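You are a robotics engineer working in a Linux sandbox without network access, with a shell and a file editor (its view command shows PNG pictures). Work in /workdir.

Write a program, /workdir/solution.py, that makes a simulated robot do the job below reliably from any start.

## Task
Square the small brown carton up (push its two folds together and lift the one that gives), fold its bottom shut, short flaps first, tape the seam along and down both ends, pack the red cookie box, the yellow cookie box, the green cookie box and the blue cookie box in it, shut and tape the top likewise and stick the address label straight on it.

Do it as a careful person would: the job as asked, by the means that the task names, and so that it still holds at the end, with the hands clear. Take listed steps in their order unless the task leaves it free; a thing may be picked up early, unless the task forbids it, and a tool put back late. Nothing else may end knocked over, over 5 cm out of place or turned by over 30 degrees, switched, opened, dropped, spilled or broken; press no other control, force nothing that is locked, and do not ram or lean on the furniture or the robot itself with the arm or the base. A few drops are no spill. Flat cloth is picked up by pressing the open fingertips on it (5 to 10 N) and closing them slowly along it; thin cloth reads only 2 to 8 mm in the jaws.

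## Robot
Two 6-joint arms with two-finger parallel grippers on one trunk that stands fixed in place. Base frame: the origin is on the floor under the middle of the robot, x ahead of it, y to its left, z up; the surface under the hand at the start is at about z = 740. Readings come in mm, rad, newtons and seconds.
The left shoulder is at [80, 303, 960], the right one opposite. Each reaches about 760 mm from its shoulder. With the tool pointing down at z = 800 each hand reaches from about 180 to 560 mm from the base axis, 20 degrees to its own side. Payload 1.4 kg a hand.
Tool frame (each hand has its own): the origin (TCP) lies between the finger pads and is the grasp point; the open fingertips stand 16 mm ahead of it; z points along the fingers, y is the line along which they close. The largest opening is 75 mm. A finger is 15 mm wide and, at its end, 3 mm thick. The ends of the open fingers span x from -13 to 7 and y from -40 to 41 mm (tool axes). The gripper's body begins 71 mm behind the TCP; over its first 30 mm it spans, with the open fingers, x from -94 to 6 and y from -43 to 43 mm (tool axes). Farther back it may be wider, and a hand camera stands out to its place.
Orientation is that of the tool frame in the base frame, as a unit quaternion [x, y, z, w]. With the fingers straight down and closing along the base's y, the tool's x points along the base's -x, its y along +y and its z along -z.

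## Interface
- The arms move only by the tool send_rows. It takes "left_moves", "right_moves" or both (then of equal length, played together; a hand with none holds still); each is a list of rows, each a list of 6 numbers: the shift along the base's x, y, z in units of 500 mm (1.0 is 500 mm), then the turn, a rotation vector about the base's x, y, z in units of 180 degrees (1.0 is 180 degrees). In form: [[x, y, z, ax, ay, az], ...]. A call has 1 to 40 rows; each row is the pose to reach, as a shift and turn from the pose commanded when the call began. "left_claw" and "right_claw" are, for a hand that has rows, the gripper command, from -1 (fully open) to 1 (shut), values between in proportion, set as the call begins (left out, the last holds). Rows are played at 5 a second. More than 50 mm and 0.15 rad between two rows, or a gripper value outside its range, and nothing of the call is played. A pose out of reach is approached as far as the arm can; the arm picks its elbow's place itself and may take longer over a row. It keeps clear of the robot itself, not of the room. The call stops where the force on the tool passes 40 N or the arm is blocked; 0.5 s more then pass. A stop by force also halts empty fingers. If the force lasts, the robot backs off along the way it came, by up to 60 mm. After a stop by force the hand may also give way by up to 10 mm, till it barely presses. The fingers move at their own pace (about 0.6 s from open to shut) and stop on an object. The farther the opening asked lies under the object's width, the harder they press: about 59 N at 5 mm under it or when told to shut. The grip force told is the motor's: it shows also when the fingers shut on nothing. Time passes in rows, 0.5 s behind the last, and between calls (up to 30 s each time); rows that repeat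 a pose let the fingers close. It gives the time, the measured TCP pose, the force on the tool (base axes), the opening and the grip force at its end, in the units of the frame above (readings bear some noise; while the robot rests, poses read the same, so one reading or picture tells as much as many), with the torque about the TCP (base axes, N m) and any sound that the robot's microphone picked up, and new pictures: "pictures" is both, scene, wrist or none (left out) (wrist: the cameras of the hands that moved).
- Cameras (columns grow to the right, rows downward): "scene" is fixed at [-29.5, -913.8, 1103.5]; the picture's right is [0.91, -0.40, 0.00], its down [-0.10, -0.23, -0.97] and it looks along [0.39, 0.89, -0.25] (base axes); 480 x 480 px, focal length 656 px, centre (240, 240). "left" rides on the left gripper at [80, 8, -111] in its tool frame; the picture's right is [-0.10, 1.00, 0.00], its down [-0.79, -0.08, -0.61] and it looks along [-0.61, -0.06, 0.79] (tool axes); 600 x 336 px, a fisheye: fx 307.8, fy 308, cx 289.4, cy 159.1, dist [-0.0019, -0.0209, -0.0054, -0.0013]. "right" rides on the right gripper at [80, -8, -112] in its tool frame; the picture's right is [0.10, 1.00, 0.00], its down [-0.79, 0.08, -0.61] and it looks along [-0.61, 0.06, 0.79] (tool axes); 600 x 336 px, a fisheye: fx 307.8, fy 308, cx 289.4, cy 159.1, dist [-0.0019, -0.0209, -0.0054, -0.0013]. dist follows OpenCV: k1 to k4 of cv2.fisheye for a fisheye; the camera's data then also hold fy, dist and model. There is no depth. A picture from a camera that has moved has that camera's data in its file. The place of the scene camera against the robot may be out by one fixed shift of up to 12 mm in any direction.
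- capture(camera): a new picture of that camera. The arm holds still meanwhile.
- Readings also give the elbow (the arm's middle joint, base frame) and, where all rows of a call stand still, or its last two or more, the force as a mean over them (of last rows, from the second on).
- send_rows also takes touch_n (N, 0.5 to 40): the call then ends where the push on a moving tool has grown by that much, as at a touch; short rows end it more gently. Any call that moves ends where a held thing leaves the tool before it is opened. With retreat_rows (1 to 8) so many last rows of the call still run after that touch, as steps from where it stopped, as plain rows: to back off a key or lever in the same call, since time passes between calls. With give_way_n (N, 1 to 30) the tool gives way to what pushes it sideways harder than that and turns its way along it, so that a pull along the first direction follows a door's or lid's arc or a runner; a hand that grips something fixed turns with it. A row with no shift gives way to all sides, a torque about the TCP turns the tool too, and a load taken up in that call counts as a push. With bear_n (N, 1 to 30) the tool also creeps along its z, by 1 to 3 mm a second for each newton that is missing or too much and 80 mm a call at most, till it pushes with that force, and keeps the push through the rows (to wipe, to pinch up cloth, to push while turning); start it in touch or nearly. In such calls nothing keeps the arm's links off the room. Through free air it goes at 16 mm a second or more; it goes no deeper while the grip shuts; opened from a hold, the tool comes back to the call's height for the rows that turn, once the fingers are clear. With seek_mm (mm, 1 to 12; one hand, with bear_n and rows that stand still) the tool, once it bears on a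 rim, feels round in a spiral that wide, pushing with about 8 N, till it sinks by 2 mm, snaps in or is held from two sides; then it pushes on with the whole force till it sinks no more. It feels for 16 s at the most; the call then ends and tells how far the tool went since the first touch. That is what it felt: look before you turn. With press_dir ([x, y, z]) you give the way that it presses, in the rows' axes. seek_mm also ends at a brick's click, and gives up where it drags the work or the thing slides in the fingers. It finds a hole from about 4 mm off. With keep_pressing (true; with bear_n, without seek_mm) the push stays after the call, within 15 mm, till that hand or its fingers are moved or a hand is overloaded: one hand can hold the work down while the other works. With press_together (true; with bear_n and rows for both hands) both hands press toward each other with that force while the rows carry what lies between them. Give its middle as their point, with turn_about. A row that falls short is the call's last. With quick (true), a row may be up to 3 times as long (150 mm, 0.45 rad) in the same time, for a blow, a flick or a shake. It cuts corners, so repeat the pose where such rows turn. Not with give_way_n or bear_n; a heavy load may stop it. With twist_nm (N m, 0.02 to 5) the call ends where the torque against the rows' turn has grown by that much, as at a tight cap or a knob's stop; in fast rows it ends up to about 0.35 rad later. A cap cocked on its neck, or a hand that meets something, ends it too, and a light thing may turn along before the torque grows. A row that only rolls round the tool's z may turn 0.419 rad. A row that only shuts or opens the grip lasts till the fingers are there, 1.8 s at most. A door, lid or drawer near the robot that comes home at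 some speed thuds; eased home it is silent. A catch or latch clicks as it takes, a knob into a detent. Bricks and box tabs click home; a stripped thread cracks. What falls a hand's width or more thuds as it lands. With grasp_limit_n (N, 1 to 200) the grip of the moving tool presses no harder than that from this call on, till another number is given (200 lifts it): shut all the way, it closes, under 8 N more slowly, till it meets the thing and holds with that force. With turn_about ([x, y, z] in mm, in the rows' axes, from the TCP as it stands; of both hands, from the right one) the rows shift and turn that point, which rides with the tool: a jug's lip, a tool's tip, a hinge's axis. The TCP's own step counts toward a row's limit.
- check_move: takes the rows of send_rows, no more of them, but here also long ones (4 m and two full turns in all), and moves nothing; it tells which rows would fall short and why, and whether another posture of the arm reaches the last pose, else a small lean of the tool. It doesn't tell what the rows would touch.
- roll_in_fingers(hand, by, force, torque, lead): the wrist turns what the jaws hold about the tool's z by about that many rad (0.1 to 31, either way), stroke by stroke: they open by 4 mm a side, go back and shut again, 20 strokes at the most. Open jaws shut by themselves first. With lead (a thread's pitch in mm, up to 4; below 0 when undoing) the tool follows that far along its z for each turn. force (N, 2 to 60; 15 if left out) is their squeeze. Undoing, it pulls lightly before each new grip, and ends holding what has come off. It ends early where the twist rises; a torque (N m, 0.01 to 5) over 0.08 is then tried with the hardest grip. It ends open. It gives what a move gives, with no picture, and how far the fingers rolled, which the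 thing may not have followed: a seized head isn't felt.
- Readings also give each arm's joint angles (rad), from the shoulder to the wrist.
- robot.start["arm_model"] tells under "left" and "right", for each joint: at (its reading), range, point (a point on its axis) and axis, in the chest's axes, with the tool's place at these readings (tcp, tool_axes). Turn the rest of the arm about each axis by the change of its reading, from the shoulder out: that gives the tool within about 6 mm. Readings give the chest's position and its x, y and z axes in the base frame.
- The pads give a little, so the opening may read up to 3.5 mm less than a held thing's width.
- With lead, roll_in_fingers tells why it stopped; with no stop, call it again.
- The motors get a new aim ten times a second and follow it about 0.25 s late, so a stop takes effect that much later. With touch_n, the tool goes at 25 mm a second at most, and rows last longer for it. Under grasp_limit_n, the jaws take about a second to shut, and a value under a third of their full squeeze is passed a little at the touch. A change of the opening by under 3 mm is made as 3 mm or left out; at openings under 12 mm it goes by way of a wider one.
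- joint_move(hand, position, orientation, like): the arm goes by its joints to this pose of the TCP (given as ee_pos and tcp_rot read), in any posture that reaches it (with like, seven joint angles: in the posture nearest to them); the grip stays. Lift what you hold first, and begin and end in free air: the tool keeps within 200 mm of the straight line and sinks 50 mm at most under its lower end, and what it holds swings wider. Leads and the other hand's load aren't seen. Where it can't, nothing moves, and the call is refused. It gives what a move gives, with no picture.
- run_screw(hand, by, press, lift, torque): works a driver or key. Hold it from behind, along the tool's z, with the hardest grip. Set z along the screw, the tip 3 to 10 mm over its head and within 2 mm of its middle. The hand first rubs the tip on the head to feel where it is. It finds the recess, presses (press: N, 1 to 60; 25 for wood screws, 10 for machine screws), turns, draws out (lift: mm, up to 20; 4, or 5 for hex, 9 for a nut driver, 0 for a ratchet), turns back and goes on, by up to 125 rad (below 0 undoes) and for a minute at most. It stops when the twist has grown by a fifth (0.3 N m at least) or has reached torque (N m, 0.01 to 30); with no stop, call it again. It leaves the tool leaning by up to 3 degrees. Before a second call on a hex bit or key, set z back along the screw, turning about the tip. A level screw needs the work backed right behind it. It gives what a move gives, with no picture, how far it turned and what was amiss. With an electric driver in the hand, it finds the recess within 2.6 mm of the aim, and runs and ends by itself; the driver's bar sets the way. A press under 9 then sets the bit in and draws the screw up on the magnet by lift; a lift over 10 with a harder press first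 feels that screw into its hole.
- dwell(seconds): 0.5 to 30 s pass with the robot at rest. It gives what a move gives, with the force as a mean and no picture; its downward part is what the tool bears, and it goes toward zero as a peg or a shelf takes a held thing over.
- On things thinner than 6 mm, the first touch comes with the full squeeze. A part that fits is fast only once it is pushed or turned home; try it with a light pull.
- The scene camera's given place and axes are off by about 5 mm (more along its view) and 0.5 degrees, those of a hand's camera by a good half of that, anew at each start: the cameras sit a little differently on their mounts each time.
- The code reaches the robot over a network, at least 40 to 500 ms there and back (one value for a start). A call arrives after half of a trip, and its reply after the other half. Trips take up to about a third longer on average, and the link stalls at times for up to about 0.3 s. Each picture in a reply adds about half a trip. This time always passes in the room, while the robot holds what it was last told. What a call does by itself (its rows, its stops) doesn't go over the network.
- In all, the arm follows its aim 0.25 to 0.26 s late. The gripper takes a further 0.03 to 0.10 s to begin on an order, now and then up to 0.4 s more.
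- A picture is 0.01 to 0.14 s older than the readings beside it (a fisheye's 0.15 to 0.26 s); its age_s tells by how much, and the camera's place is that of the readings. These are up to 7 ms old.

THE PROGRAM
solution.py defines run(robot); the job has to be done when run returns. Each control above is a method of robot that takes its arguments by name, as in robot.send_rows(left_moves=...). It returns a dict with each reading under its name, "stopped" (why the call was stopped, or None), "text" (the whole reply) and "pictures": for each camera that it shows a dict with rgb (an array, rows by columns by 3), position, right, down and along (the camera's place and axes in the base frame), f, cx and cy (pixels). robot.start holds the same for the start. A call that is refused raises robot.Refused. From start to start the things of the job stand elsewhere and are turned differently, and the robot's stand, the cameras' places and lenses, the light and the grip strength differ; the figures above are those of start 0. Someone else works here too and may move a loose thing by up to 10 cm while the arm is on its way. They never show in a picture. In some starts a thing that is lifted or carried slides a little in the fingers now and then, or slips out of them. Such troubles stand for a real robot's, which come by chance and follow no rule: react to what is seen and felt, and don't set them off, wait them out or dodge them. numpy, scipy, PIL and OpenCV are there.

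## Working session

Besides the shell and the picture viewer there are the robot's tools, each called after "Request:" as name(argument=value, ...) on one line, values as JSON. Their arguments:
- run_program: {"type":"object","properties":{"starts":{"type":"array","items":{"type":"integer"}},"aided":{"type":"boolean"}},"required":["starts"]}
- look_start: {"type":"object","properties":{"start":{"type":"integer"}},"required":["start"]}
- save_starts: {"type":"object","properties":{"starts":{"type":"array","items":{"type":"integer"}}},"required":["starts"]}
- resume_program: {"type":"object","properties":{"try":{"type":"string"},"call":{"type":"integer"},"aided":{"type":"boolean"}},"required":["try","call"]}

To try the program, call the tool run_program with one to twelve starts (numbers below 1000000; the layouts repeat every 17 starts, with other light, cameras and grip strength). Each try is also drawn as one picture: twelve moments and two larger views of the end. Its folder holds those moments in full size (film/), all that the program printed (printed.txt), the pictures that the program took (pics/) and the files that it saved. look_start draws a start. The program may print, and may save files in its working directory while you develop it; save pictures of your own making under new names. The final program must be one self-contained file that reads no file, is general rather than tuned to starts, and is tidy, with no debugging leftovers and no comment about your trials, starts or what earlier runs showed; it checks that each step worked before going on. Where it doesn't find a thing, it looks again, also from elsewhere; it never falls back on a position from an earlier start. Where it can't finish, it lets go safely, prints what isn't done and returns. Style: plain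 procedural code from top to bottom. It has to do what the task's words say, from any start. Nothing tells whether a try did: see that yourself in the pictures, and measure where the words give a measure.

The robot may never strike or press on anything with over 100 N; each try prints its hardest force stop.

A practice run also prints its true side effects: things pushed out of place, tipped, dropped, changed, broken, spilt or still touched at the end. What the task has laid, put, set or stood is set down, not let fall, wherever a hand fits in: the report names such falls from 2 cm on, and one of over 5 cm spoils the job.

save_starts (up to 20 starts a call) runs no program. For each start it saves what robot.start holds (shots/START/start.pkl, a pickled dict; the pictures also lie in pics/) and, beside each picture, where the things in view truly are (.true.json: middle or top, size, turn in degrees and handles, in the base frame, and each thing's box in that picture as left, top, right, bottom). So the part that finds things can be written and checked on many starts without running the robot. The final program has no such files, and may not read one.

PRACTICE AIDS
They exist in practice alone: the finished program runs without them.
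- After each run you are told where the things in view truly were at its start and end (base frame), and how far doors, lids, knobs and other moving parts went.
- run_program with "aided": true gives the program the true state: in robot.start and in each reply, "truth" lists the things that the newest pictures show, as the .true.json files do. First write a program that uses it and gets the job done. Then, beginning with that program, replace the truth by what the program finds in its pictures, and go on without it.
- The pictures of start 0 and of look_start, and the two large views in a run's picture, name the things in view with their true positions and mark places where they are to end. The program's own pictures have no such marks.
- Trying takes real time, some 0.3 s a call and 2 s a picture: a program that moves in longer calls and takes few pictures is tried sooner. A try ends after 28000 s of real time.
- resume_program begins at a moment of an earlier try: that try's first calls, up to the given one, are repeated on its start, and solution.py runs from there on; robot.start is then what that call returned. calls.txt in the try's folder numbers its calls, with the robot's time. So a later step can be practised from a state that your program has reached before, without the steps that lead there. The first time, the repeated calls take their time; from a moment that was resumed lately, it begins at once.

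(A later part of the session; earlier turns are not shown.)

```bash
cd /workdir && ls m/ && wc -l m/*.py && grep -n "def taping_grip" -A28 m/i_tape.py && grep -n "def make_rows" -A45 m/b_arm.py
```

```text
a_geo.py
b_arm.py
c_eye.py
d_find.py
e_pose.py
f_cookie.py
g_open.py
h_flaps.py
i_tape.py
j_pack.py
k_label.py
z_run.py
  203 m/a_geo.py
  285 m/b_arm.py
  223 m/c_eye.py
  229 m/d_find.py
   57 m/e_pose.py
  180 m/f_cookie.py
  174 m/g_open.py
  178 m/h_flaps.py
  363 m/i_tape.py
   92 m/j_pack.py
   96 m/k_label.py
   32 m/z_run.py
 2112 total
8:def taping_grip():
9-    return vec(-40, -18, 0), ori(180, 12 if CARTON['rim'] > 150 else 4)
10-
11-
12-def grip_fits(place, grip, spare):
13-    pose = on_gun(place, grip)
14-    return fits('right', (pose, above(pose, 55)), 60, ('gun',), spare, spare)
15-
16-
17-def lying_gun(place):
18-    return carried((spot(place, up=29), rz(place[2])), GUN_BALLS)
19-
20-
21-def gun_room(place, zone=()):
22-    """Distance of the lying gun from all other things, from the boxes of a zone and from the table's edge."""
23-    balls = lying_gun(place)
24-    found = [(box_distance(balls[:, :3], box) - balls[:, 3]).min() for box in around('gun') + list(zone)]
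25-    return min(found + [on_table(vec(*spot(place, u, n)[:2], 0)) + 20 for u, n in ((-20, 0), (120, -40))])
26-
27-
28-def gun_places(near, zone=(), spare=9):
29-    """Free places at which the right hand can grip the gun for taping, those near a place first."""
30-    places = np.random.default_rng(0).uniform((200, -620, -180), (600, -100, 180), (5000, 3))
31-    off = np.abs(wrap(places[:, 2] - yaw_of((places[:, :2] - shoulder('right')[:2]).T)))
32-    places = places[(off > 60) & (off < 135)]
33-    for place in places[np.argsort(length(places[:, :2] - near[:2]) + np.abs(wrap(places[:, 2] - near[2])))]:
34-        if gun_room(place, zone) > 2 * spare and grip_fits(place, taping_grip(), spare):
35-            yield place
36-
105:def make_rows(goals, step, turn, pace=48):
106-    """Rows that go straight through the goals, each a {hand: pose}, and lead the joints by their friction.
107-
108-    Each row gives, for each hand, the pose to send, the pose aimed at, the way the joints drift and the goal's number.
109-    """
110-    rows = [{h: ARM[h] for h in goals[0]}]
111-    before = {h: joints(h, aim(h)) + ARM[h]['aim'][2] for h in goals[0]}
112-    for number, goal in enumerate(goals):
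113-        goal = {h: (tuple(pose) + (0,))[:3] for h, pose in goal.items()}
114-        for piece in pieces({h: rows[-1][h]['aim'] for h in goal}, goal, step, turn):
115-            raw, drift = {}, {}
116-            for h, pose in piece.items():
117-                if slack(h, pose) < -6:
118-                    log('REACH', h, pose[0], np.degrees(joints(h, pose)))  #D
119-                    raise RuntimeError(f'a pose lies out of the {h} arm\'s reach')
120-                watch(h, pose)  #D
121-                q = joints(h, pose) + pose[2]
122-                drift[h] = np.clip(rows[-1][h]['drift'] + (q - before[h]) / np.radians(.2), -1, 1)
123-                before[h] = q
124-                raw[h] = frames(h, np.clip(q + FRICTION * drift[h], LOW + .01, HIGH - .01))[-1] + (0,)
125-            rows += [{h: dict(sent=sent[h], aim=piece[h], drift=drift[h], goal=number) for h in goal}
126-                     for sent in pieces({h: rows[-1][h]['sent'] for h in goal}, raw, pace, 8.3)]
127-    return rows[1:]
128-
129-
130-def as_moves(rows):
131-    return {h + '_moves': [np.r_[(row[h]['sent'][0] - p) / 500, rotvec(row[h]['sent'][1] @ R.T) / np.pi].tolist() for row in rows]
132-            for h in rows[0] for p, R, _ in [ARM[h]['sent']]}
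133-
134-
135-def allowed(*goals):
136-    """Whether the robot itself would go through these goals."""
137-    return 'fall short' not in ask('check_move', **as_moves(make_rows(goals, 44, 8)[:40]))['text']
138-
139-
140-def move(*goals, step=35, turn=7, pace=48, hold=0, leeway=15, jaws=None, **options):
141-    """Go straight through the goals, each a {hand: pose}; pace limits a row's length with its preload.
142-
143-    Raises Slipped or Halted if the robot stops on the way. It goes on where open fingers merely part from a thing
144-    or a row falls short within the leeway, and a careful move that meets too much force is tried once more at a creep.
145-    """
146-    for h in jaws or {}:
147-        ARM[h]['holds'] = False
148-    rows = make_rows(goals, step, turn, pace)
149-    rows += rows[-1:] * hold
150-    claws = {h + '_claw': float(1 - width / 37.5) for h, width in (jaws or {}).items()}
```

```bash
cd /workdir && cat m/g_open.py
```

```text
# ---------------------------------------------------------------- squaring the carton up

def work_x():
    """How far ahead the carton is worked on: as far as the leaflet leaves room."""
    edge = np.array([vec(125, y, TABLE) for y in range(-180, 260, 40)])
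    return max([x for x in range(380, 421, 5) if box_distance(edge + X * x, SOLID['leaflet'][0]).min() > 22] + [375])


def anchor_pose(place, push=0, back=0, slant=35, height=1):
    """The left fingers on or just over the table, against the fold that stays down."""
    point = spot(place, -179 - back, 0, height)
    force = push * (heading(place[2]) - .2 * Z * (height < 2))
    return pushing('left', tip(point, ori(place[2] + 90, 8, -slant)), (point, force))


def lifter_pose(place, angle, push=0, press=0, back=0, roll=9):
    """The right fingers at the fold that gives, with the short wall raised by this angle.

    One finger rests on top, and the first roll sets how far below it the other one meets the fold.
    """
    sin, cos = np.sin(np.radians(angle)), np.cos(np.radians(angle))
    height = 150 * sin + np.interp(angle, (10, 40), (10.4 - roll / 2, -5))
    point = spot(place, 25 + 150 * cos + max(-1, (3 - 11 * cos) / max(sin, .3)) + back, 0, max(height, 1))
    R = ori(place[2] + 90, np.interp(angle, (5, 50), (4, 12)), np.interp(angle, (0, 14), (roll, 30)))
    return pushing('right', tip(point + 14 * R[:, 1], R), (point, -heading(place[2]) * push - Z * press))


def slide_flat(goal):
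    """One stroke toward the goal, with the fingertips of both hands pressed on the flat carton."""
    start = PLACE['flat']
    turn = np.clip(wrap(goal[2] - start[2]), -50, 50)

    def point(hand, s, height):
        return spot((*(start + (goal - start) * s)[:2], turn * (s - .5)), np.interp(start[0], (260, 400), (55, -15)),
                    95 * SIDE[hand], height)

    def poses(s, height, press=0, pull=0):
        both = {}
        for hand in HANDS:
            at = point(hand, s, height)
            R = ori(turn * (s - .5), np.interp(at[0], (300, 500), (-5, 35)), -10 * SIDE[hand])
            both[hand] = pushing(hand, tip(at, R), (at, pull * unit(point(hand, s + .01, height) - at) - press * Z))
        return both

    for hand in HANDS:
        travel(hand, poses(0, 45)[hand], jaw=0)
    move(poses(0, 12, 6), pace=7, hold=1)
    move(*[poses(s, 12, 6, 3) for s in np.linspace(0, 1, 6)], step=12, turn=4, hold=2)
    state('slid')  #D
    move(poses(1, 12, 4), poses(1, 70))
    put('flat', (*goal[:2], start[2] + turn))


def opening_place():
    """A place for the flat carton at which the right hand is clear of the tape gun."""
    places = [vec(work_x(), y, -90) for y in range(0, 121, 10)]
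    ignore = COOKIES + ('flat', 'table', 'arm')
    return next((place for place in places if fits('right', [lifter_pose(place, 0, back=25)], 28, ignore, 6)), places[-1])


def lay_flat_straight():
    """Clear the cookie boxes away and slide the flat carton to where both hands get at its folds."""
    goal = opening_place()
    if on_table(goal * (1, 0, 1) - 175 * Y) < -20:
        raise RuntimeError('the table does not stand in front of both arms')
    turns = np.linspace(0, wrap(PLACE['flat'][2] - goal[2]), 13)
    make_room([block((410, 0, 0), (0, 0, 0), (280, 520, 100)), block(goal, (-220, 15, 0), (100, 130, 100))]
              + [block(goal + turn * Z, (0, 0, 0), (360, 260, 100)) for turn in turns])
    for _ in range(8):
        place = sight('flat', PLACE['flat'][2] + np.arange(-60, 61, 4))
        if length((place - goal)[:2] * (1.5, 1)) < 18 and abs(wrap(place[2] - goal[2])) < 6:
            return
        slide_flat(goal)
    raise RuntimeError('the flat carton could not be laid straight')


def lying_carton(x):
    """Boxes of the open tube; x is the place of the flat carton and the angle of its short walls."""
    lean = heading(x[2]) * np.cos(np.radians(x[3])) + Z * np.sin(np.radians(x[3]))
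    ends = [(spot(x, u, 0, 3) + 75 * lean, rz(x[2]) @ ry(-x[3]), vec(75, 122, 1.5)) for u in (-176.5, 26.5)]
    return ends + [(spot(x, -75, 0, z) + up * lean, rz(x[2]), vec(100, 125, 1.5)) for z, up in ((1.5, 0), (4.5, 150))]


def crack_open(slant, roll, most):
    """Push the folds together and lift the one that gives; where the carton stays shut, lay it down again."""
    place = PLACE['flat']

    def poses(angle, push=0, press=0, back=0):
        return {'left': anchor_pose(place, push, back, slant), 'right': lifter_pose(place, angle, push, press, back, roll)}

    for hand, width in zip(HANDS, (0, 28)):
        travel(hand, above(poses(0, back=13)[hand], 35), jaw=width)
    move(poses(0, back=13), poses(0, 0, 1.5, 13), poses(0, 3, 1.5), poses(0, 7, 1.5), step=6, hold=1)
    for angle, push, press in ((4, 7, 0), (4, 11, 0), (5, 15, 0), (7, most, 0), (14, 13, 1), (22, 9, 1.5), (35, 7, 2), (48, 5, 2.5)):
        move(poses(angle, push, press), step=6, hold=1)
        state((angle, push))  #D
    lag = [where(hand)[0] - aim(hand)[0] for hand in HANDS]
    log('crack', (lag[1] - lag[0]) @ heading(place[2]))  #D
    if -20 < (lag[1] - lag[0]) @ heading(place[2]) < 11:
        return True
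    move(poses(25, 5), poses(1, 2), poses(1, back=13), step=10)
    move({hand: above(aim(hand), 60) for hand in HANDS})
    return False


def bend_past_square():
    """Swing the opened carton on beyond square and let it spring back."""
    start, end = PLACE['flat'], vec(work_x(), -20, -90)
    for share, height, angle, push, press in ((0, 3, 65, 4, 3), (.1, 6, 80, 3, 3), (1, 7, 85, 2.5, 3), (1, 7, 96, 2.5, 8)):
        place = start + (end - start) * share
        move({'left': anchor_pose(place, push + share, height=height), 'right': lifter_pose(place, angle, push, press)}, step=10, hold=1)
        state(angle)  #D
    go('left', above(anchor_pose(place, back=50), 70), above(anchor_pose(place, back=90), 170))
    go('right', *[lifter_pose(place, angle, 1, press) for angle, press in ((108, 7), (120, 6), (130, 6), (139, 6))], step=10, hold=14)
    state(139)  #D
    go('right', *[lifter_pose(place, angle) for angle in (135, 120, 105, 92)], above(lifter_pose(place, 88, back=40), 30), step=10)
    state('off')  #D
    PLACE['flat'], SOLID['flat'] = place, lying_carton((*place, 85))


def tube_shows():
    """Look whether the carton stands open as a tube, and note where."""
    place, views = PLACE['flat'], []
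    guesses = [(*spot(place, -slid)[:2], place[2], angle) for slid in (0, 20, 40) for angle in (84, 72)]
    for offset in ((-190, -150, 230), (-160, -130, 270), (-80, -200, 250)):
        views += look_from('right', spot(place, -60, -60, 80), vec(*offset), earlier=views)
        if len(views) > 1:
            x, share = max((fit(views, 'brown', lying_carton, guess, vec(10, 10, 5, 10), lambda x: around('flat')) for guess in guesses),
                           key=lambda found: found[1])
            log('tube', x, share, miss('flat', x))  #D
            if share > .55 and x[3] > 65:
                PLACE['flat'], SOLID['flat'], CARTON['angle'] = x[:3], lying_carton(x), x[3]
                return True
    return False


def square_up():
    for style in ((35, 9, 18), (38, 12, 21), (35, 6, 21), (35, 30, 25), (42, 9, 25), (42, 30, 28)):
        lay_flat_straight()
        if crack_open(*style):
            bend_past_square()
            if tube_shows():
                return
    raise RuntimeError('the flat carton did not open')


def stand_on_its_top():
    """Take the tube by its upper bottom flap, swing it upright in the air and set it down bottom up."""
    place, angle = PLACE['flat'], np.radians(CARTON['angle'])
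    start = spot(place, 150 * np.cos(angle) - 45, -98, 5 + 150 * np.sin(angle))
    tipped = start + heading(place[2] + 90) * 70 + Z * 85
    CARTON.update(rim=175, folds=[0, 0, 0, 0])
    goal = vec(388, -15, -90)
    end = hinge_of(goal, FAR, -30)

    def pose(point, lean=57, share=0):
        return pinch('right', point + (end - tipped) * (share, share, 0), (place[2] + 90) * (1 - share), lean, 38, 0)

    travel('right', behind(pose(start + 4 * Z), 58), jaw=70)
    go('right', pose(start + 4 * Z), step=15, hold=1)
    go('right', pose(start + 20 * Z + 8 * X), pose(tipped), jaw=13, step=15)
    if not .4 < grip('right', 0) < 10:
        raise RuntimeError('the fingers missed the flap')
    state('pinched')  #D
    del SOLID['flat']
    go('right', *[pose(tipped + Z * up, lean, share) for up, lean, share in ((30, 57, 0), (55, 38, .3), (50, 20, .7), (18, 4, 1))],
       step=20, turn=5, hold=1)
    state('turned')  #D
    go('right', pinch('right', end, 0, 0, 38, 44), step=8, hold=1)
    state('down')  #D
    shift('right', Z * (where('right')[0] - aim('right')[0] - 6))
    set_carton(goal)
```

```bash
cd /workdir && cat m/b_arm.py
```

```text
# ---------------------------------------------------------------- moving
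# All poses are true ones: the joint offsets that the cameras find are taken out on the way to the robot.

ROBOT = {}
NOW = {}
ARM = {}
PLACE = {}
SOLID = {}
CARTON = {}
GUN = {}
ROOM = {}


class Slipped(RuntimeError):
    """A held thing has left the fingers."""


class Halted(RuntimeError):
    """The robot has kept a hand from its pose, for too much force or too little room."""


def ask(control, **arguments):
    reply = getattr(ROBOT['link'], control)(**arguments)
    NOW.update(reply, sounds=NOW['sounds'] + (reply.get('heard') or ''))
    return reply


def heard():
    """The sounds since they were last asked for."""
    sounds, NOW['sounds'] = NOW['sounds'], ''
    return sounds


def begin(robot):
    ROBOT['link'] = robot
    for store in (NOW, ARM, PLACE, SOLID, CARTON, GUN, ROOM):
        store.clear()
    NOW.update(robot.start, sounds='')
    for hand in HANDS:
        ARM[hand] = dict(offset=np.zeros(6), base=np.zeros(3), mount=np.zeros(6), load=np.zeros((0, 4)), holds=False)
        rest(hand)
    SOLID['table'] = [block((0, 0, 0), (0, 0, -200), (4000, 4000, 400))]
    SOLID['trunk'] = [block((0, 0, 0), (0, 0, 100), (350, 1000, 80)), block((0, 0, 0), (10, 0, 600), (100, 90, 1000))]
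    # The arms keep out of what the cameras do not see: both sides of the table and the room beside the left shoulder.
    SOLID['wall'] = [block((0, 0, 0), (x, y, 500), (3000, 400, 1000)) for x, y in ((0, 800), (0, -800), (-1350, 600))]


def read_joints(hand):
    return np.delete(NOW[hand + '_joint angles'], 2)


def pose_at(hand, q):
    p, R = frames(hand, q + ARM[hand]['offset'])[-1]
    return p + ARM[hand]['base'], R


def where(hand):
    return pose_at(hand, read_joints(hand))


def aim(hand):
    return ARM[hand]['aim'][:2]


def opening(hand):
    return NOW[hand + '_opening']


def joints(hand, pose):
    return solve(hand, pose[0] - ARM[hand]['base'], pose[1]) - ARM[hand]['offset']


def slack(hand, pose):
    """Degrees that the tightest joint has left at this pose."""
    q = joints(hand, pose)
    return np.degrees(np.minimum(q - LOW, HIGH - q).min())


def rest(hand):
    """Take the measured pose as the commanded one, as the robot does after a stop."""
    sent = vec(*NOW[hand + '_ee_pos']), Rotation.from_quat(NOW[hand + '_tcp_rot']).as_matrix(), 0
    ARM[hand].update(sent=sent, aim=where(hand) + (0,), drift=np.zeros(6))


def pushing(hand, pose, *loads):
    """The pose with the preload at which the soft joints exert these (point, force) loads."""
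    links = frames(hand, joints(hand, pose) + ARM[hand]['offset'])
    torque = [sum(np.cross(at - ARM[hand]['base'] - p, force) for at, force in loads) @ R[:, k]
              for (p, R), k in zip(links, JOINT_AXES)]
    return pose[0], pose[1], torque * senses(hand) / STIFFNESS


def leaning(hand, pose, press, pull=np.zeros(3)):
    """The pose with its fingertips pressing down and pulling."""
    return pushing(hand, pose, (behind(pose, -16)[0], pull - press * Z))


def pieces(starts, ends, step, turn):
    """Cut the moves of the hands into equally many pieces of at most step mm and turn degrees."""
    count = max(max(length(ends[h][0] - starts[h][0]) / step,
                    np.degrees(length(rotvec(ends[h][1] @ starts[h][1].T))) / turn) for h in ends)
    return [{h: between(starts[h], ends[h], s) for h in ends} for s in np.linspace(0, 1, int(count) + 2)[1:]]


def make_rows(goals, step, turn, pace=48):
    """Rows that go straight through the goals, each a {hand: pose}, and lead the joints by their friction.

    Each row gives, for each hand, the pose to send, the pose aimed at, the way the joints drift and the goal's number.
    """
    rows = [{h: ARM[h] for h in goals[0]}]
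    before = {h: joints(h, aim(h)) + ARM[h]['aim'][2] for h in goals[0]}
    for number, goal in enumerate(goals):
        goal = {h: (tuple(pose) + (0,))[:3] for h, pose in goal.items()}
        for piece in pieces({h: rows[-1][h]['aim'] for h in goal}, goal, step, turn):
            raw, drift = {}, {}
            for h, pose in piece.items():
                if slack(h, pose) < -6:
                    log('REACH', h, pose[0], np.degrees(joints(h, pose)))  #D
                    raise RuntimeError(f'a pose lies out of the {h} arm\'s reach')
                watch(h, pose)  #D
                q = joints(h, pose) + pose[2]
                drift[h] = np.clip(rows[-1][h]['drift'] + (q - before[h]) / np.radians(.2), -1, 1)
                before[h] = q
                raw[h] = frames(h, np.clip(q + FRICTION * drift[h], LOW + .01, HIGH - .01))[-1] + (0,)
            rows += [{h: dict(sent=sent[h], aim=piece[h], drift=drift[h], goal=number) for h in goal}
                     for sent in pieces({h: rows[-1][h]['sent'] for h in goal}, raw, pace, 8.3)]
    return rows[1:]


def as_moves(rows):
    return {h + '_moves': [np.r_[(row[h]['sent'][0] - p) / 500, rotvec(row[h]['sent'][1] @ R.T) / np.pi].tolist() for row in rows]
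            for h in rows[0] for p, R, _ in [ARM[h]['sent']]}


def allowed(*goals):
    """Whether the robot itself would go through these goals."""
    return 'fall short' not in ask('check_move', **as_moves(make_rows(goals, 44, 8)[:40]))['text']


def move(*goals, step=35, turn=7, pace=48, hold=0, leeway=15, jaws=None, **options):
    """Go straight through the goals, each a {hand: pose}; pace limits a row's length with its preload.

    Raises Slipped or Halted if the robot stops on the way. It goes on where open fingers merely part from a thing
    or a row falls short within the leeway, and a careful move that meets too much force is tried once more at a creep.
    """
    for h in jaws or {}:
        ARM[h]['holds'] = False
    rows = make_rows(goals, step, turn, pace)
    rows += rows[-1:] * hold
    claws = {h + '_claw': float(1 - width / 37.5) for h, width in (jaws or {}).items()}
    while rows:
        reply = ask('send_rows', **as_moves(rows[:40]), **claws, **options)
        short = re.search(r'(\w+) hand out of reach.*?row (\d+)(.*)', reply['text'])
        stop = re.search(r'row (\d+) \((\w+) hand\): the (held thing|force|arm was blocked)', reply['stopped'] or '')
        if not (reply['stopped'] or short):
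            for h, row in rows[:40][-1].items():
                ARM[h].update(row)
            del rows[:40]
            continue
        aims = {h: ARM[h]['aim'] for h in HANDS}
        for h in HANDS if reply['stopped'] else rows[0]:
            rest(h)
        if not reply['stopped']:
            hand, number = short[1], int(short[2])
            for h, row in rows[number - 1].items():
                ARM[h]['aim'] = row['aim']
            ahead = [row[hand]['goal'] for row in rows[number:] if row[hand]['aim'] is not ARM[hand]['aim']]
            if length(where(hand)[0] - aim(hand)[0]) > leeway * (1 + step / 15 * bool(ahead)):
                rest(hand)
                raise Halted(f'the {hand} hand fell short{short[3]}')
            goals = goals[ahead[0]:] if ahead else []
        elif stop and stop[3] == 'held thing' and ARM[stop[2]]['holds']:
            raise Slipped(f'a thing slipped from the {stop[2]} hand')
        elif stop and (stop[3] == 'held thing' or step < 25 and pace > 4):
            goals = [{**aims, **goal} for goal in goals[rows[:int(stop[1])][-1][next(iter(rows[0]))]['goal']:]]
            pace = pace if stop[3] == 'held thing' else 4
        else:
            raise Halted(f'a move was stopped ({reply["stopped"]})')
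        rows = make_rows(goals, step, turn, pace) if goals else []
        rows += rows[-1:] * hold


def go(hand, *poses, jaw=None, **options):
    move(*[{hand: pose} for pose in poses], jaws=None if jaw is None else {hand: jaw}, **options)


def shift(hand, by, **options):
    go(hand, (aim(hand)[0] + by, aim(hand)[1]), **options)


def grip(hand, width, force=200):
    """Set the jaws where the hand stands; gives the opening that they come to."""
    if ask('send_rows', **{hand + '_moves': [[0.] * 6] * 4, hand + '_claw': float(1 - width / 37.5)}, grasp_limit_n=force)['stopped']:
        for h in HANDS:
            rest(h)
    ARM[hand]['holds'] = width == 0
    return opening(hand)


def body(hand, q, width=None):
    """Balls of the upper arm, of the forearm, and of the hand with what it holds."""
    links = [(p + ARM[hand]['base'], R) for p, R in frames(hand, q + ARM[hand]['offset'])]
    tool = np.r_[hand_balls(opening(hand) if width is None else width), ARM[hand]['load']]
    return arm_balls(links) + (carried(links[-1], tool),)


def gaps(hand, q, width=None, ignore=()):
    """Distances of the arm from itself and from each thing that is known, for one set of joint angles or many."""
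    upper, fore, tool = body(hand, q, width)
    balls = np.concatenate([fore, tool], -2)
    found = [ball_gap(tool, upper)]
    if 'arm' not in ignore:
        other = np.concatenate(body(OTHER[hand], joints(OTHER[hand], aim(OTHER[hand]))))
        found.append(ball_gap(np.concatenate([upper, balls], -2), other) - 25)
    for name in sorted(set(SOLID) - set(ignore)):
        found.append(np.min([box_distance(balls[..., :3], box) - balls[..., 3] for box in SOLID[name]], (0, -1)))
    return np.stack(found, -1)


def clearance(hand, q, width=None, ignore=()):
    return gaps(hand, q, width, ignore).min(-1)


def fits(hand, poses, width, ignore=(), room=5, spare=4):
    """Whether the arm reaches all these poses and is clear there."""
    return (all(slack(hand, pose) > spare for pose in poses)
            and clearance(hand, np.array([joints(hand, pose) for pose in poses]), width, ignore).min() > room)


def route(hand, start, goal, width, room):
    """Joint-space corners of a way that keeps room mm clear, or less near its ends; None if there is none."""
    ends = [(pose_at(hand, q)[0], q, gaps(hand, q, width)) for q in (start, goal)]

    def free(a, b):
        way = np.linspace(a, b, 3 + int(np.abs((b - a) * (2, 2, 2, 1, 1, .6)).max() / .06))
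        p = pose_at(hand, way)[0]
        need = np.min([gap - 1.5 + room / 240 * (length(p - at) + 40 * length(way - q))[:, None] for at, q, gap in ends], 0)
        return all((gaps(hand, way[k::4], width) > np.minimum(need[k::4], room)).all() for k in range(min(4, len(way))))

    if free(start, goal):
        return [goal]
    dice = np.random.default_rng(0)
    vias = [joints(hand, (p + Z * up - R[:, 2] * back, R)) for p, R in (pose_at(hand, start), pose_at(hand, goal))
            for up in (0, 40, 90, 150) for back in (0, 40, 90) if up or back]
    corners = np.array([start, goal, joints(hand, (vec(300, 300 * SIDE[hand], 1010), ori(0, 15)))])
    vias = np.r_[vias, dice.dirichlet((1, 1, .6), 300) @ corners + dice.normal(0, 1, (300, 6)) * dice.uniform(.1, .6, (300, 1))]
    vias = np.clip(vias, LOW + .06, HIGH - .06)
    links = frames(hand, vias)
    wrist_ahead = ((links[4][0] - links[0][0]) * links[0][1][..., 0]).sum(1) > 90
    vias = vias[wrist_ahead & (clearance(hand, vias, width) > room)]
    near_start, near_goal = [], []
    for via in vias[np.argsort(length(vias - start) + length(vias - goal))][:90]:
        a, b = free(start, via), free(via, goal)
        if a and b:
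            return [via, goal]
        for first, second in [(via, v) for v in near_goal[-4:] if a] + [(v, via) for v in near_start[-4:] if b]:
            if free(first, second):
                return [first, second, goal]
        near_start += [via] * a
        near_goal += [via] * b
    return None


def travel(hand, pose, jaw=None, **options):
    """Go to a pose by the joints, round all that is in the way."""
    start, goal = joints(hand, aim(hand)), joints(hand, pose)
    width = max(opening(hand), jaw or 0)
    corners = next(filter(None, (route(hand, start, goal, width, room) for room in (28, 12, 3))), None)
    if corners is None:
        log('NO WAY', hand, pose[0], why(hand, start, width), why(hand, goal, width))  #D
        raise RuntimeError(f'the {hand} arm finds no free way')
    poses = []
    for a, b in zip([start] + corners, corners):
        p = pose_at(hand, np.linspace(a, b, 9))[0]
        count = int(max(8 * length(np.diff(p, axis=0)).max() / 40, length(b - a) / .2)) + 2
        poses += [pose_at(hand, q) for q in np.linspace(a, b, count)[1:]]
    go(hand, *[p + tuple(pose[2:]) for p in poses], jaw=jaw, **{'step': 44, 'turn': 8, **options})
    if options.get('hold') and length(where(hand)[0] - aim(hand)[0]) > 8: log('lag', hand, where(hand)[0] - aim(hand)[0])  #D


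def make_way(hand, jaw=None):
    if not ARM[hand]['holds']:
        travel(hand, pose_at(hand, PARKED), jaw)
```

```bash
cd /workdir && cat m/i_tape.py && cat m/e_pose.py
```

```text
# ---------------------------------------------------------------- taping

def on_gun(place, grip):
    """Pose of the hand that has this grip on the lying gun."""
    return spot(place, *grip[0][:2], 29), rz(place[2]) @ grip[1]


def taping_grip():
    return vec(-40, -18, 0), ori(180, 12 if CARTON['rim'] > 150 else 4)


def grip_fits(place, grip, spare):
    pose = on_gun(place, grip)
    return fits('right', (pose, above(pose, 55)), 60, ('gun',), spare, spare)


def lying_gun(place):
    return carried((spot(place, up=29), rz(place[2])), GUN_BALLS)


def gun_room(place, zone=()):
    """Distance of the lying gun from all other things, from the boxes of a zone and from the table's edge."""
    balls = lying_gun(place)
    found = [(box_distance(balls[:, :3], box) - balls[:, 3]).min() for box in around('gun') + list(zone)]
    return min(found + [on_table(vec(*spot(place, u, n)[:2], 0)) + 20 for u, n in ((-20, 0), (120, -40))])


def gun_places(near, zone=(), spare=9):
    """Free places at which the right hand can grip the gun for taping, those near a place first."""
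    places = np.random.default_rng(0).uniform((200, -620, -180), (600, -100, 180), (5000, 3))
    off = np.abs(wrap(places[:, 2] - yaw_of((places[:, :2] - shoulder('right')[:2]).T)))
    places = places[(off > 60) & (off < 135)]
    for place in places[np.argsort(length(places[:, :2] - near[:2]) + np.abs(wrap(places[:, 2] - near[2])))]:
        if gun_room(place, zone) > 2 * spare and grip_fits(place, taping_grip(), spare):
            yield place


def gun_drag(start, goal):
    """Poses in which the right hand drags the gun by its handle from start to goal; None if it cannot."""
    step = vec(*(goal - start)[:2], wrap(goal[2] - start[2]))
    room = min(12, gun_room(start) - 2, gun_room(goal) - 2)
    ways = ([start + step * s + bow * 4 * s * (1 - s) for s in np.linspace(0, 1, 10)]
            for bow in (0, 30 * Y, -30 * Y, 60 * Y, 60 * (Y - X), 60 * (Y + X)))
    way = next((way for way in ways if all(gun_room(place) > room for place in way[1:-1])), [])
    grips = [(vec(pitch * .8 - 82, -18, 0), ori(0, pitch)) for pitch in (10, 0, 20, -10, 30, -20, 40)]
    grips += [(vec(-70, -18, 0), ori(180, pitch)) for pitch in (10, 20, 30)]
    for seat in grips if way else ():
        poses = [on_gun(place, seat) for place in way]
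        if fits('right', poses + [above(poses[0], 55), above(poses[-1], 55)], 60, ('gun',), 6):
            return poses
    return None


def grasp_gun(seat):
    """Shut the right hand on the gun's handle; False if the gun has moved or was missed."""
    before = PLACE['gun']
    travel('right', above(on_gun(before, seat), 55), jaw=60, hold=1)
    if not confirm('gun', [look('right')], before) or length((PLACE['gun'] - before)[:2]) > 20:
        return False
    pose = on_gun(PLACE['gun'], seat)
    go('right', above(pose, 35), pose, step=12, hold=1)
    if 17 < grip('right', 0) < 27:
        return True
    leave_gun()
    return False


def leave_gun():
    grip('right', 60)
    drop_load('right')
    go('right', above(aim('right'), 55))


@contextmanager
def gun_may_slip():
    """Open the hand and look for the gun if it slips out."""
    try:
        yield
    except Slipped:
        log('gun lost', truth('gun'))  #D
        PLACE['gun'] = vec(*where('right')[0][:2], 0)
        SOLID.pop('gun', None)
        grip('right', 60)
        drop_load('right')
        sight('gun', hands=['right'])


def drag_gun(plans, towards=(380, -300)):
    """Drag the gun by the first of these (poses, goal); where there is none, draw it towards a point by its hub."""
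    place, plan = PLACE['gun'], next((plan for plan in plans if plan[0]), None)
    if plan is None:
        return draw('gun', draw_plans('gun', spot(place, 14, -3, 56), ['right'], gun_room,
                                      lambda place: -3 * length(place[:2] - towards)), 8, 4)
    poses, goal = plan
    with gun_may_slip():
        if grasp_gun(((poses[0][0] - spot(place, up=29)) @ rz(place[2]), rz(-place[2]) @ poses[0][1])):
            go('right', *[pushing('right', above(pose, 2), (pose[0], 2 * Z)) for pose in poses], step=15, turn=5, hold=2)
            put('gun', goal)
            leave_gun()
            log('dragged gun', goal, truth('gun'))  #D


def watch_gun():
    """See by its red hub how far the gun has slid and tipped in the fingers, and note that in the grip."""
    def misses(x, edge):
        G = R @ turn.T @ ry(x[2])
        start, ways = (eye(view)[0] - p) @ G + at - (35 + x[0], 8 + x[1], 26), rays(view, edge[edge[:, 1] > 2]) @ G
        return np.r_[3 * (length(start - ways * start[2] / ways[:, 2:]) - 36.5), x / 10]

    drop_load('right')
    view, (p, R), (at, turn) = look('right'), where('right'), taping_grip()
    blobs = cv2.findContours((colour_share(view, 'red') > .5).astype(np.uint8), cv2.RETR_EXTERNAL, cv2.CHAIN_APPROX_NONE)[0]
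    edges = [cv2.convexHull(blob)[:, 0] for blob in blobs if cv2.contourArea(blob) > 1500]
    if not edges or opening('right') < 12:
        raise Slipped('the tape gun slipped from the hand')
    seats = [least_squares(misses, np.zeros(3), loss='cauchy', args=[edge]) for edge in edges if edge[:, 1].min() < 3]
    GUN['seats'] += [seat.x for seat in seats if np.median(np.abs(seat.fun)) < 1]
    slid = GUN['seats'][-1] - np.clip(GUN['seats'][0], -5, 5) if GUN['seats'] else np.zeros(3)
    log('seat', *[(s.x, round(np.median(np.abs(s.fun)), 1)) for s in seats], slid)  #D
    far = length(slid * (1, 0, 2))
    hold_gun((at - X * slid[0], ry(-slid[2]) @ turn) if far > 3 else (at, turn))
    return far


def raise_gun():
    """Lift the gripped gun upright to the right end wall; if it has slid far by then, lay it down again."""
    GUN.update(taken=PLACE['gun'], seats=[], lead=np.zeros(3), skew=0)
    watch_gun()
    del SOLID['gun']
    go('right', gun_pose(spot(PLACE['gun'], *ROLLER[:2], 85), rz(PLACE['gun'][2])), step=12, hold=1)
    gunstate('lifted')  #D
    travel('right', taping_goals([(-160, -54, 78, 0, 0)])[0]['right'])
    if watch_gun() > 7:
        put_gun_down(GUN['taken'])


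def take_gun():
    """Take the gun up with the taping grip, first turning it on the table so that the wrist can."""
    for _ in range(10):
        place = sight('gun', hands=['right'])
        if not grip_fits(place, taping_grip(), 3):
            drag_gun((gun_drag(place, goal), goal) for spare in (9, 5) for goal in gun_places(place, (), spare))
        elif grasp_gun(taping_grip()):
            with gun_may_slip():
                raise_gun()
        if ARM['right']['holds']:
            return
    raise RuntimeError('the tape gun could not be taken')


def put_gun_down(place):
    hold_gun(GUN['grip'])
    roller = spot(place, *ROLLER[:2], 29)
    with gun_may_slip():
        travel('right', gun_pose(roller + 56 * Z, rz(place[2])), hold=1)
        go('right', gun_pose(roller + 4 * Z, rz(place[2])), on_gun(place, GUN['grip']), step=8, hold=2)
        put('gun', place)
        leave_gun()
    log('gun down', place, truth('gun'))  #D


def park_gun():
    """Lay the gun down clear of where the carton is turned over, ready to be taken again."""
    drop_load('right')
    poses = [squeezing(TURNING_PLACE, *point)['right'] for point in ((105, 105, 140), (70, -75, 105), (88, -75, 124))]
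    hand = np.concatenate([body('right', joints('right', pose), 0)[2] for pose in poses])
    goal = max(gun_places(GUN['taken'], [block((410, 0, 0), (0, 0, 0), (230, 270, 200))]), default=GUN['taken'],
               key=lambda place: min(ball_gap(hand, lying_gun(place)), 15) + min(gun_room(place), 40) / 4)
    put_gun_down(goal)
    if length((PLACE['gun'] - goal)[:2]) > 30:
        take_gun()
        put_gun_down(goal)


def drags_home(place, within):
    """Drags to where the gun was found, or to places within this distance of it, the nearest first."""
    steps = [0 * X] + [far * heading(yaw) for far in (15, 28, 55, 90) if far < within for yaw in (0, 180, -90, 90)]
    goals = [GUN['home'] + step + yaw * Z for step in steps for yaw in (0, -9, 9)]
    return ((gun_drag(place, goal), goal) for goal in goals if gun_room(goal) > 0)


def lay_gun_down():
    drop_load('right')
    put_gun_down(next((place for place in gun_places(GUN['home']) if any(poses for poses, _ in drags_home(place, 20))), GUN['taken']))


def return_gun():
    """Drag the gun back to where it was found."""
    for _ in range(6):
        place = sight('gun')
        off = length((place - GUN['home'])[:2])
        if abs(wrap(place[2] - GUN['home'][2])) > 18:
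            drag_gun(drags_home(place, 100))
        elif off > 36:
            drag_gun(drags_home(place, off - 15), GUN['home'][:2])
        else:
            return make_way('right')
    raise RuntimeError('the tape gun could not be put back')


def taping_goals(path, holder=None):
    """Goals for points (along, height, lift, push, press) of the roller's way to the left, measured from the seam's middle.

    holder is the pose and the force with which the left hand keeps the carton still.
    """
    place = PLACE['carton']
    way = -heading(place[2])
    goals = []
    for along, height, lift, push, press in path:
        roller = spot(place, *vec(-along, 0, CARTON['rim'] + 3 + height) + GUN['lead'])
        goals.append({'right': gun_pose(roller, gun_axes(place[2] + 180 + GUN['skew'], lift), push * way - press * Z)})
        if holder:
            goals[-1]['left'] = leaning('left', *holder, -.7 * push * way)
    return goals


def roll(*path, holder=None, step=5, hold=1, **options):
    """Roll along a path and lead the gun by what it lags where it is free; gives how far along and how high it is."""
    move(*taping_goals(path, holder), step=step, hold=hold, **options)
    watch_gun()
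    along, height, _, push, press = path[-1]
    place, (p, R) = PLACE['carton'], where('right')
    felt = (p + R @ ((ROLLER - GUN['grip'][0]) @ GUN['grip'][1]) - spot(place, up=CARTON['rim'] + 3)) @ rz(place[2])
    GUN['lead'] = np.clip(GUN['lead'] + .55 * (vec(-along, 0, height) - felt) * (push == 0, 1, press == 0), -15, 15)
    gunstate(path[-1])  #D
    return -felt[0], felt[2]


def unrolled():
    """Whether tape has been heard to unroll, and not to tear."""
    sounds = heard()
    return 'rip' in sounds and 'snap' not in sounds


def start_tape(lid):
    """Stick the tape's end to the right end wall and roll it up and on to the seam; False if it did not take or tore."""
    depth = -60 if CARTON['rim'] > 150 else -54
    for along in (-145, -130, -119):
        roll((along, depth, 78, 0, 0))
    heard()
    for push in (1.5, 3, 4.5, 5.5, 6.5):
        roll((-114.5, depth, 78, push, 0), holder=lid, hold=int(push) + 1)
        if push > 4 and 'rip' in heard():
            break
    roll((-114.5, depth + 8, 76, min(push, 5), 0), holder=lid, step=3)
    heard()
    for height, lift in ((-33, 70), (-15, 63)):
        roll((-114.5, height, lift, min(push, 5), 0), holder=lid, step=4)
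    if not unrolled():
        return False
    if not any(roll((-114.5, 0, 60, 1.5, 0), (-111, height, 58, 1, 0), (-90, height, 56, 0, 0), holder=lid)[0] > -101
               for height in (9, 14, 19)):
        raise RuntimeError('the tape gun did not get over the edge')
    move(*taping_goals([(-90, 11.5, 56, 0, press) for press in (2, 4, 6, 7.5)]), hold=2)
    if roll((-52, 11.5, 56, 0, 7.5))[1] < -9:
        raise RuntimeError('the roller does not rest on the seam')
    return unrolled()


def sent_balls(hand, pose):
    """Balls of an arm where the robot's own guard takes it to be at this pose."""
    return np.concatenate(body(hand, joints(hand, pose) + pose[2] - ARM[hand]['offset'])) - np.r_[ARM[hand]['base'], 0]


def crossing_plans(path):
    """Skews of the gun and holds on the seam behind it, those that leave most room between the crossed arms first."""
    holds = np.random.default_rng(0).uniform((10, -45, -25, 20, -15), (70, 10, 5, 38, 0), (200, 5))
    holds = [tip(spot(PLACE['carton'], along, across, CARTON['rim'] + 4), ori(*angles)) for along, across, *angles in holds]
    holders = [(pose, 9) for pose in holds if min(slack('left', pose), slack('left', above(pose, 30))) > 3]
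    plans = []
    for GUN['skew'] in range(-6, 11, 2):
        poses = [goal['right'] for goal in taping_goals(path)]
        if min(slack('right', (pose[0] + 7 * Y, pose[1])) for pose in poses) < 2:
            continue
        right = np.array([sent_balls('right', pose) for pose in poses])
        right[:, 5:10, 3] += 20
        for holder in holders:
            gap = ball_gap(sent_balls('left', leaning('left', *holder)), right).min()
            plans.append((min(gap, 20 + gap / 5) - 1.5 * abs(GUN['skew']), GUN['skew'], holder))
    GUN['skew'] = 0
    log('plans', [(round(p[0]), p[1]) for p in sorted(plans, key=lambda plan: -plan[0])[:30:6]])  #D
    return [plan[1:] for plan in sorted(plans, key=lambda plan: -plan[0])[:30:3]]


def end_tape():
    """Roll over the left edge and down that wall, with the left hand on the tape behind the gun, and cut.

    Gives False if the tape tore on the way.
    """
    def roll_on(*path, hold):
        for GUN['lead'], press, leeway in ((GUN['lead'], holder[1], 0), (checked_lead, holder[1], 15), (checked_lead, 5, 15)):
            with suppress(Halted):
                return roll(*path, holder=(holder[0], press), hold=hold, leeway=leeway)

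    down = [(114.5, -16, 30, -4, 0), (114.5, -35, 29, -4, 0)]
    cuts = [(114.5, -54, lift, -4, 0) for lift in (28, 40, 46, 51, 56)]
    away = [(114.5, -54, 46, 0, 0), (130, -54, 42, 0, 0)]
    roll((99, 11.5, 42, 0, 1.5), (110, 8, 43, 0, .5), (118, -3, 42, 0, 0), (118, -16, 39, 0, 0))
    plans = crossing_plans(down + cuts + away)
    for room, GUN['skew'], holder in [(room, *plan) for room in (12, 3) for plan in plans]:
        roll((118, -16, 30, 0, 0))
        if route('left', joints('left', aim('left')), joints('left', above(holder[0], 30)), opening('left'), room):
            travel('left', above(holder[0], 30))
            goals, checked_lead = taping_goals(down + cuts + away, holder), GUN['lead']
            if allowed(*goals, {**goals[-1], 'left': above(holder[0], 40)}):
                break
    else:
        raise RuntimeError('the left hand cannot steady the carton behind the gun')
    go('left', leaning('left', *holder), step=10, pace=12, hold=1)
    for point in down:
        roll_on(point, hold=2)
    whole = unrolled()
    for point in cuts:
        if 'snap' not in NOW['sounds']:
            roll_on(point, hold=3)
    roll_on(*away, hold=1)
    go('left', holder[0], above(holder[0], 40))
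    make_way('left', 12)
    if 'snap' not in heard():
        raise RuntimeError('the tape was not cut')
    GUN['skew'] = 0
    roll((135, 45, 55, 0, 0), (-130, 55, 60, 0, 0), step=25, hold=0)
    return whole


def tape_shows():
    """The tape is much more colourful than the card beside it."""
    place, view = sight_carton('left'), NOW['view']
    lines = [pixels(view, np.array([spot(place, u, s * n, CARTON['rim'] + 3) for u in range(-85, 86, 10) for s in (1, -1)]))
             for n in (10, 50)]
    seam, card = (np.average(sample(view['saturation'], at), weights=sample(view['open'], at) + 1e-9) for at in lines)
    log('tape', seam, card)  #D
    make_way('left')
    return seam > 1.25 * card


def roll_tape(lid):
    """Roll one strip up the right end wall, along the seam and down the left one; False if it is not whole."""
    if not start_tape((lid, 14)):
        roll((-135, 55, 62, 0, 0), step=20)
        return False
    go('left', lid, *[(lid[0] - heading(PLACE['carton'][2]) * back + Z * up, lid[1]) for back, up in ((20, 30), (180, 60))])
    make_way('left', 12)
    for along, lift in ((-10, 50), (40, 45), (88, 40)):
        roll((along, 11.5, lift, 0, 7.5), step=8)
    return end_tape() & tape_shows()


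def tape_seam():
    """Tape the flaps that the left hand keeps down, if need be anew."""
    for _ in range(4):
        lid = lid_pose(PLACE['carton'], -66, 14, 0, 56, 39)
        if length(aim('left')[0] - lid[0]) > 40:
            travel('left', above(lid[:2], 35), jaw=56)
            go('left', lid, step=10, hold=1)
        if not ARM['right']['holds']:
            take_gun()
        with gun_may_slip():
            if roll_tape(aim('left')):
                return
    raise RuntimeError('the tape does not lie along the seam')


# ---------------------------------------------------------------- the carton's shape, and poses of the hands

RIGHT, FAR, LEFT, NEAR = 0, 90, 180, 270
ROLLER = vec(142, -52, 0)
GUN_BALLS = np.array([(x, -18, 0, 15) for x in range(-140, -20, 22)] + [(142, -52, z, 11.5) for z in (-18, 0, 18)]
                     + [(*heading(yaw)[:2] * 34 + (35, 8), z, 22) for yaw in range(0, 360, 45) for z in (-12, 12)]
                     + [(110, -28, z, 18) for z in (-12, 12)])


def flap_point(hinge, out, fold, radius, off):
    """A point at a radius from a flap's hinge and off its inner face."""
    return hinge + rz(out) @ ry(-fold) @ vec(off, 0, radius)


def hinge_of(place, side, along=0):
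    """A point on the upper hinge of the wall that faces side degrees off the carton's long axis."""
    long_wall = side % 180 != 0
    return spot((place[0], place[1], place[2] + side), 75 if long_wall else 100, along, CARTON['rim'] - 3 * (not long_wall))


def standing_carton(place, folds=(0, 0, 0, 0), shear=0):
    """Floor, walls and upper flaps, with the flaps' folds in the order of the sides 0, 90, 180 and 270."""
    boxes = [block(place, (0, 0, 3), (200, 150, 6))] * (CARTON['rim'] < 150)
    for k, fold in enumerate(folds):
        long_wall = k % 2
        out = place[2] + 90 * k + shear * (not long_wall)
        hinge = spot(place, up=CARTON['rim'] - 3 * (not long_wall)) + heading(place[2] + 90 * k + shear * long_wall) * (100, 75)[long_wall]
        half = (75, 100)[long_wall]
        height = hinge[2] - TABLE
        boxes.append((hinge + heading(out) * 1.5 - Z * height / 2, rz(out), vec(1.5, half + 1, height / 2)))
        boxes.append((flap_point(hinge, out, fold, 37.5, 1.5), rz(out) @ ry(-fold), vec(1.5, half + 1, 37.5)))
    return boxes


def pinch(hand, hinge, out, fold, slant, radius):
    """Pose that pinches a flap at a radius from its hinge, the fingers slanted along the flap from the hand's side."""
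    R = rz(out) @ ry(-fold) @ rx(-SIDE[hand] * slant)
    return flap_point(hinge, out, fold, radius, 1.5), R @ axes(-Z, Y * SIDE[hand])


def gun_axes(way, lift):
    """Axes of the upright gun that rolls toward the yaw way, its handle leading at the angle lift."""
    return rz(way) @ ry(-lift) @ np.c_[-X, Z, Y]


def gun_pose(roller, R, push=np.zeros(3)):
    """Pose of the right hand that bears the gun with its roller here, pushing with this force."""
    origin = roller - R @ ROLLER
    pose = origin + R @ GUN['grip'][0], R @ GUN['grip'][1]
    return pushing('right', pose, (origin + R @ vec(14, -3, 0), 5 * Z), (roller, push))


def hold_gun(grip):
    GUN['grip'] = grip
    ARM['right']['load'] = np.c_[(GUN_BALLS[:, :3] - grip[0]) @ grip[1], GUN_BALLS[:, 3]]
```

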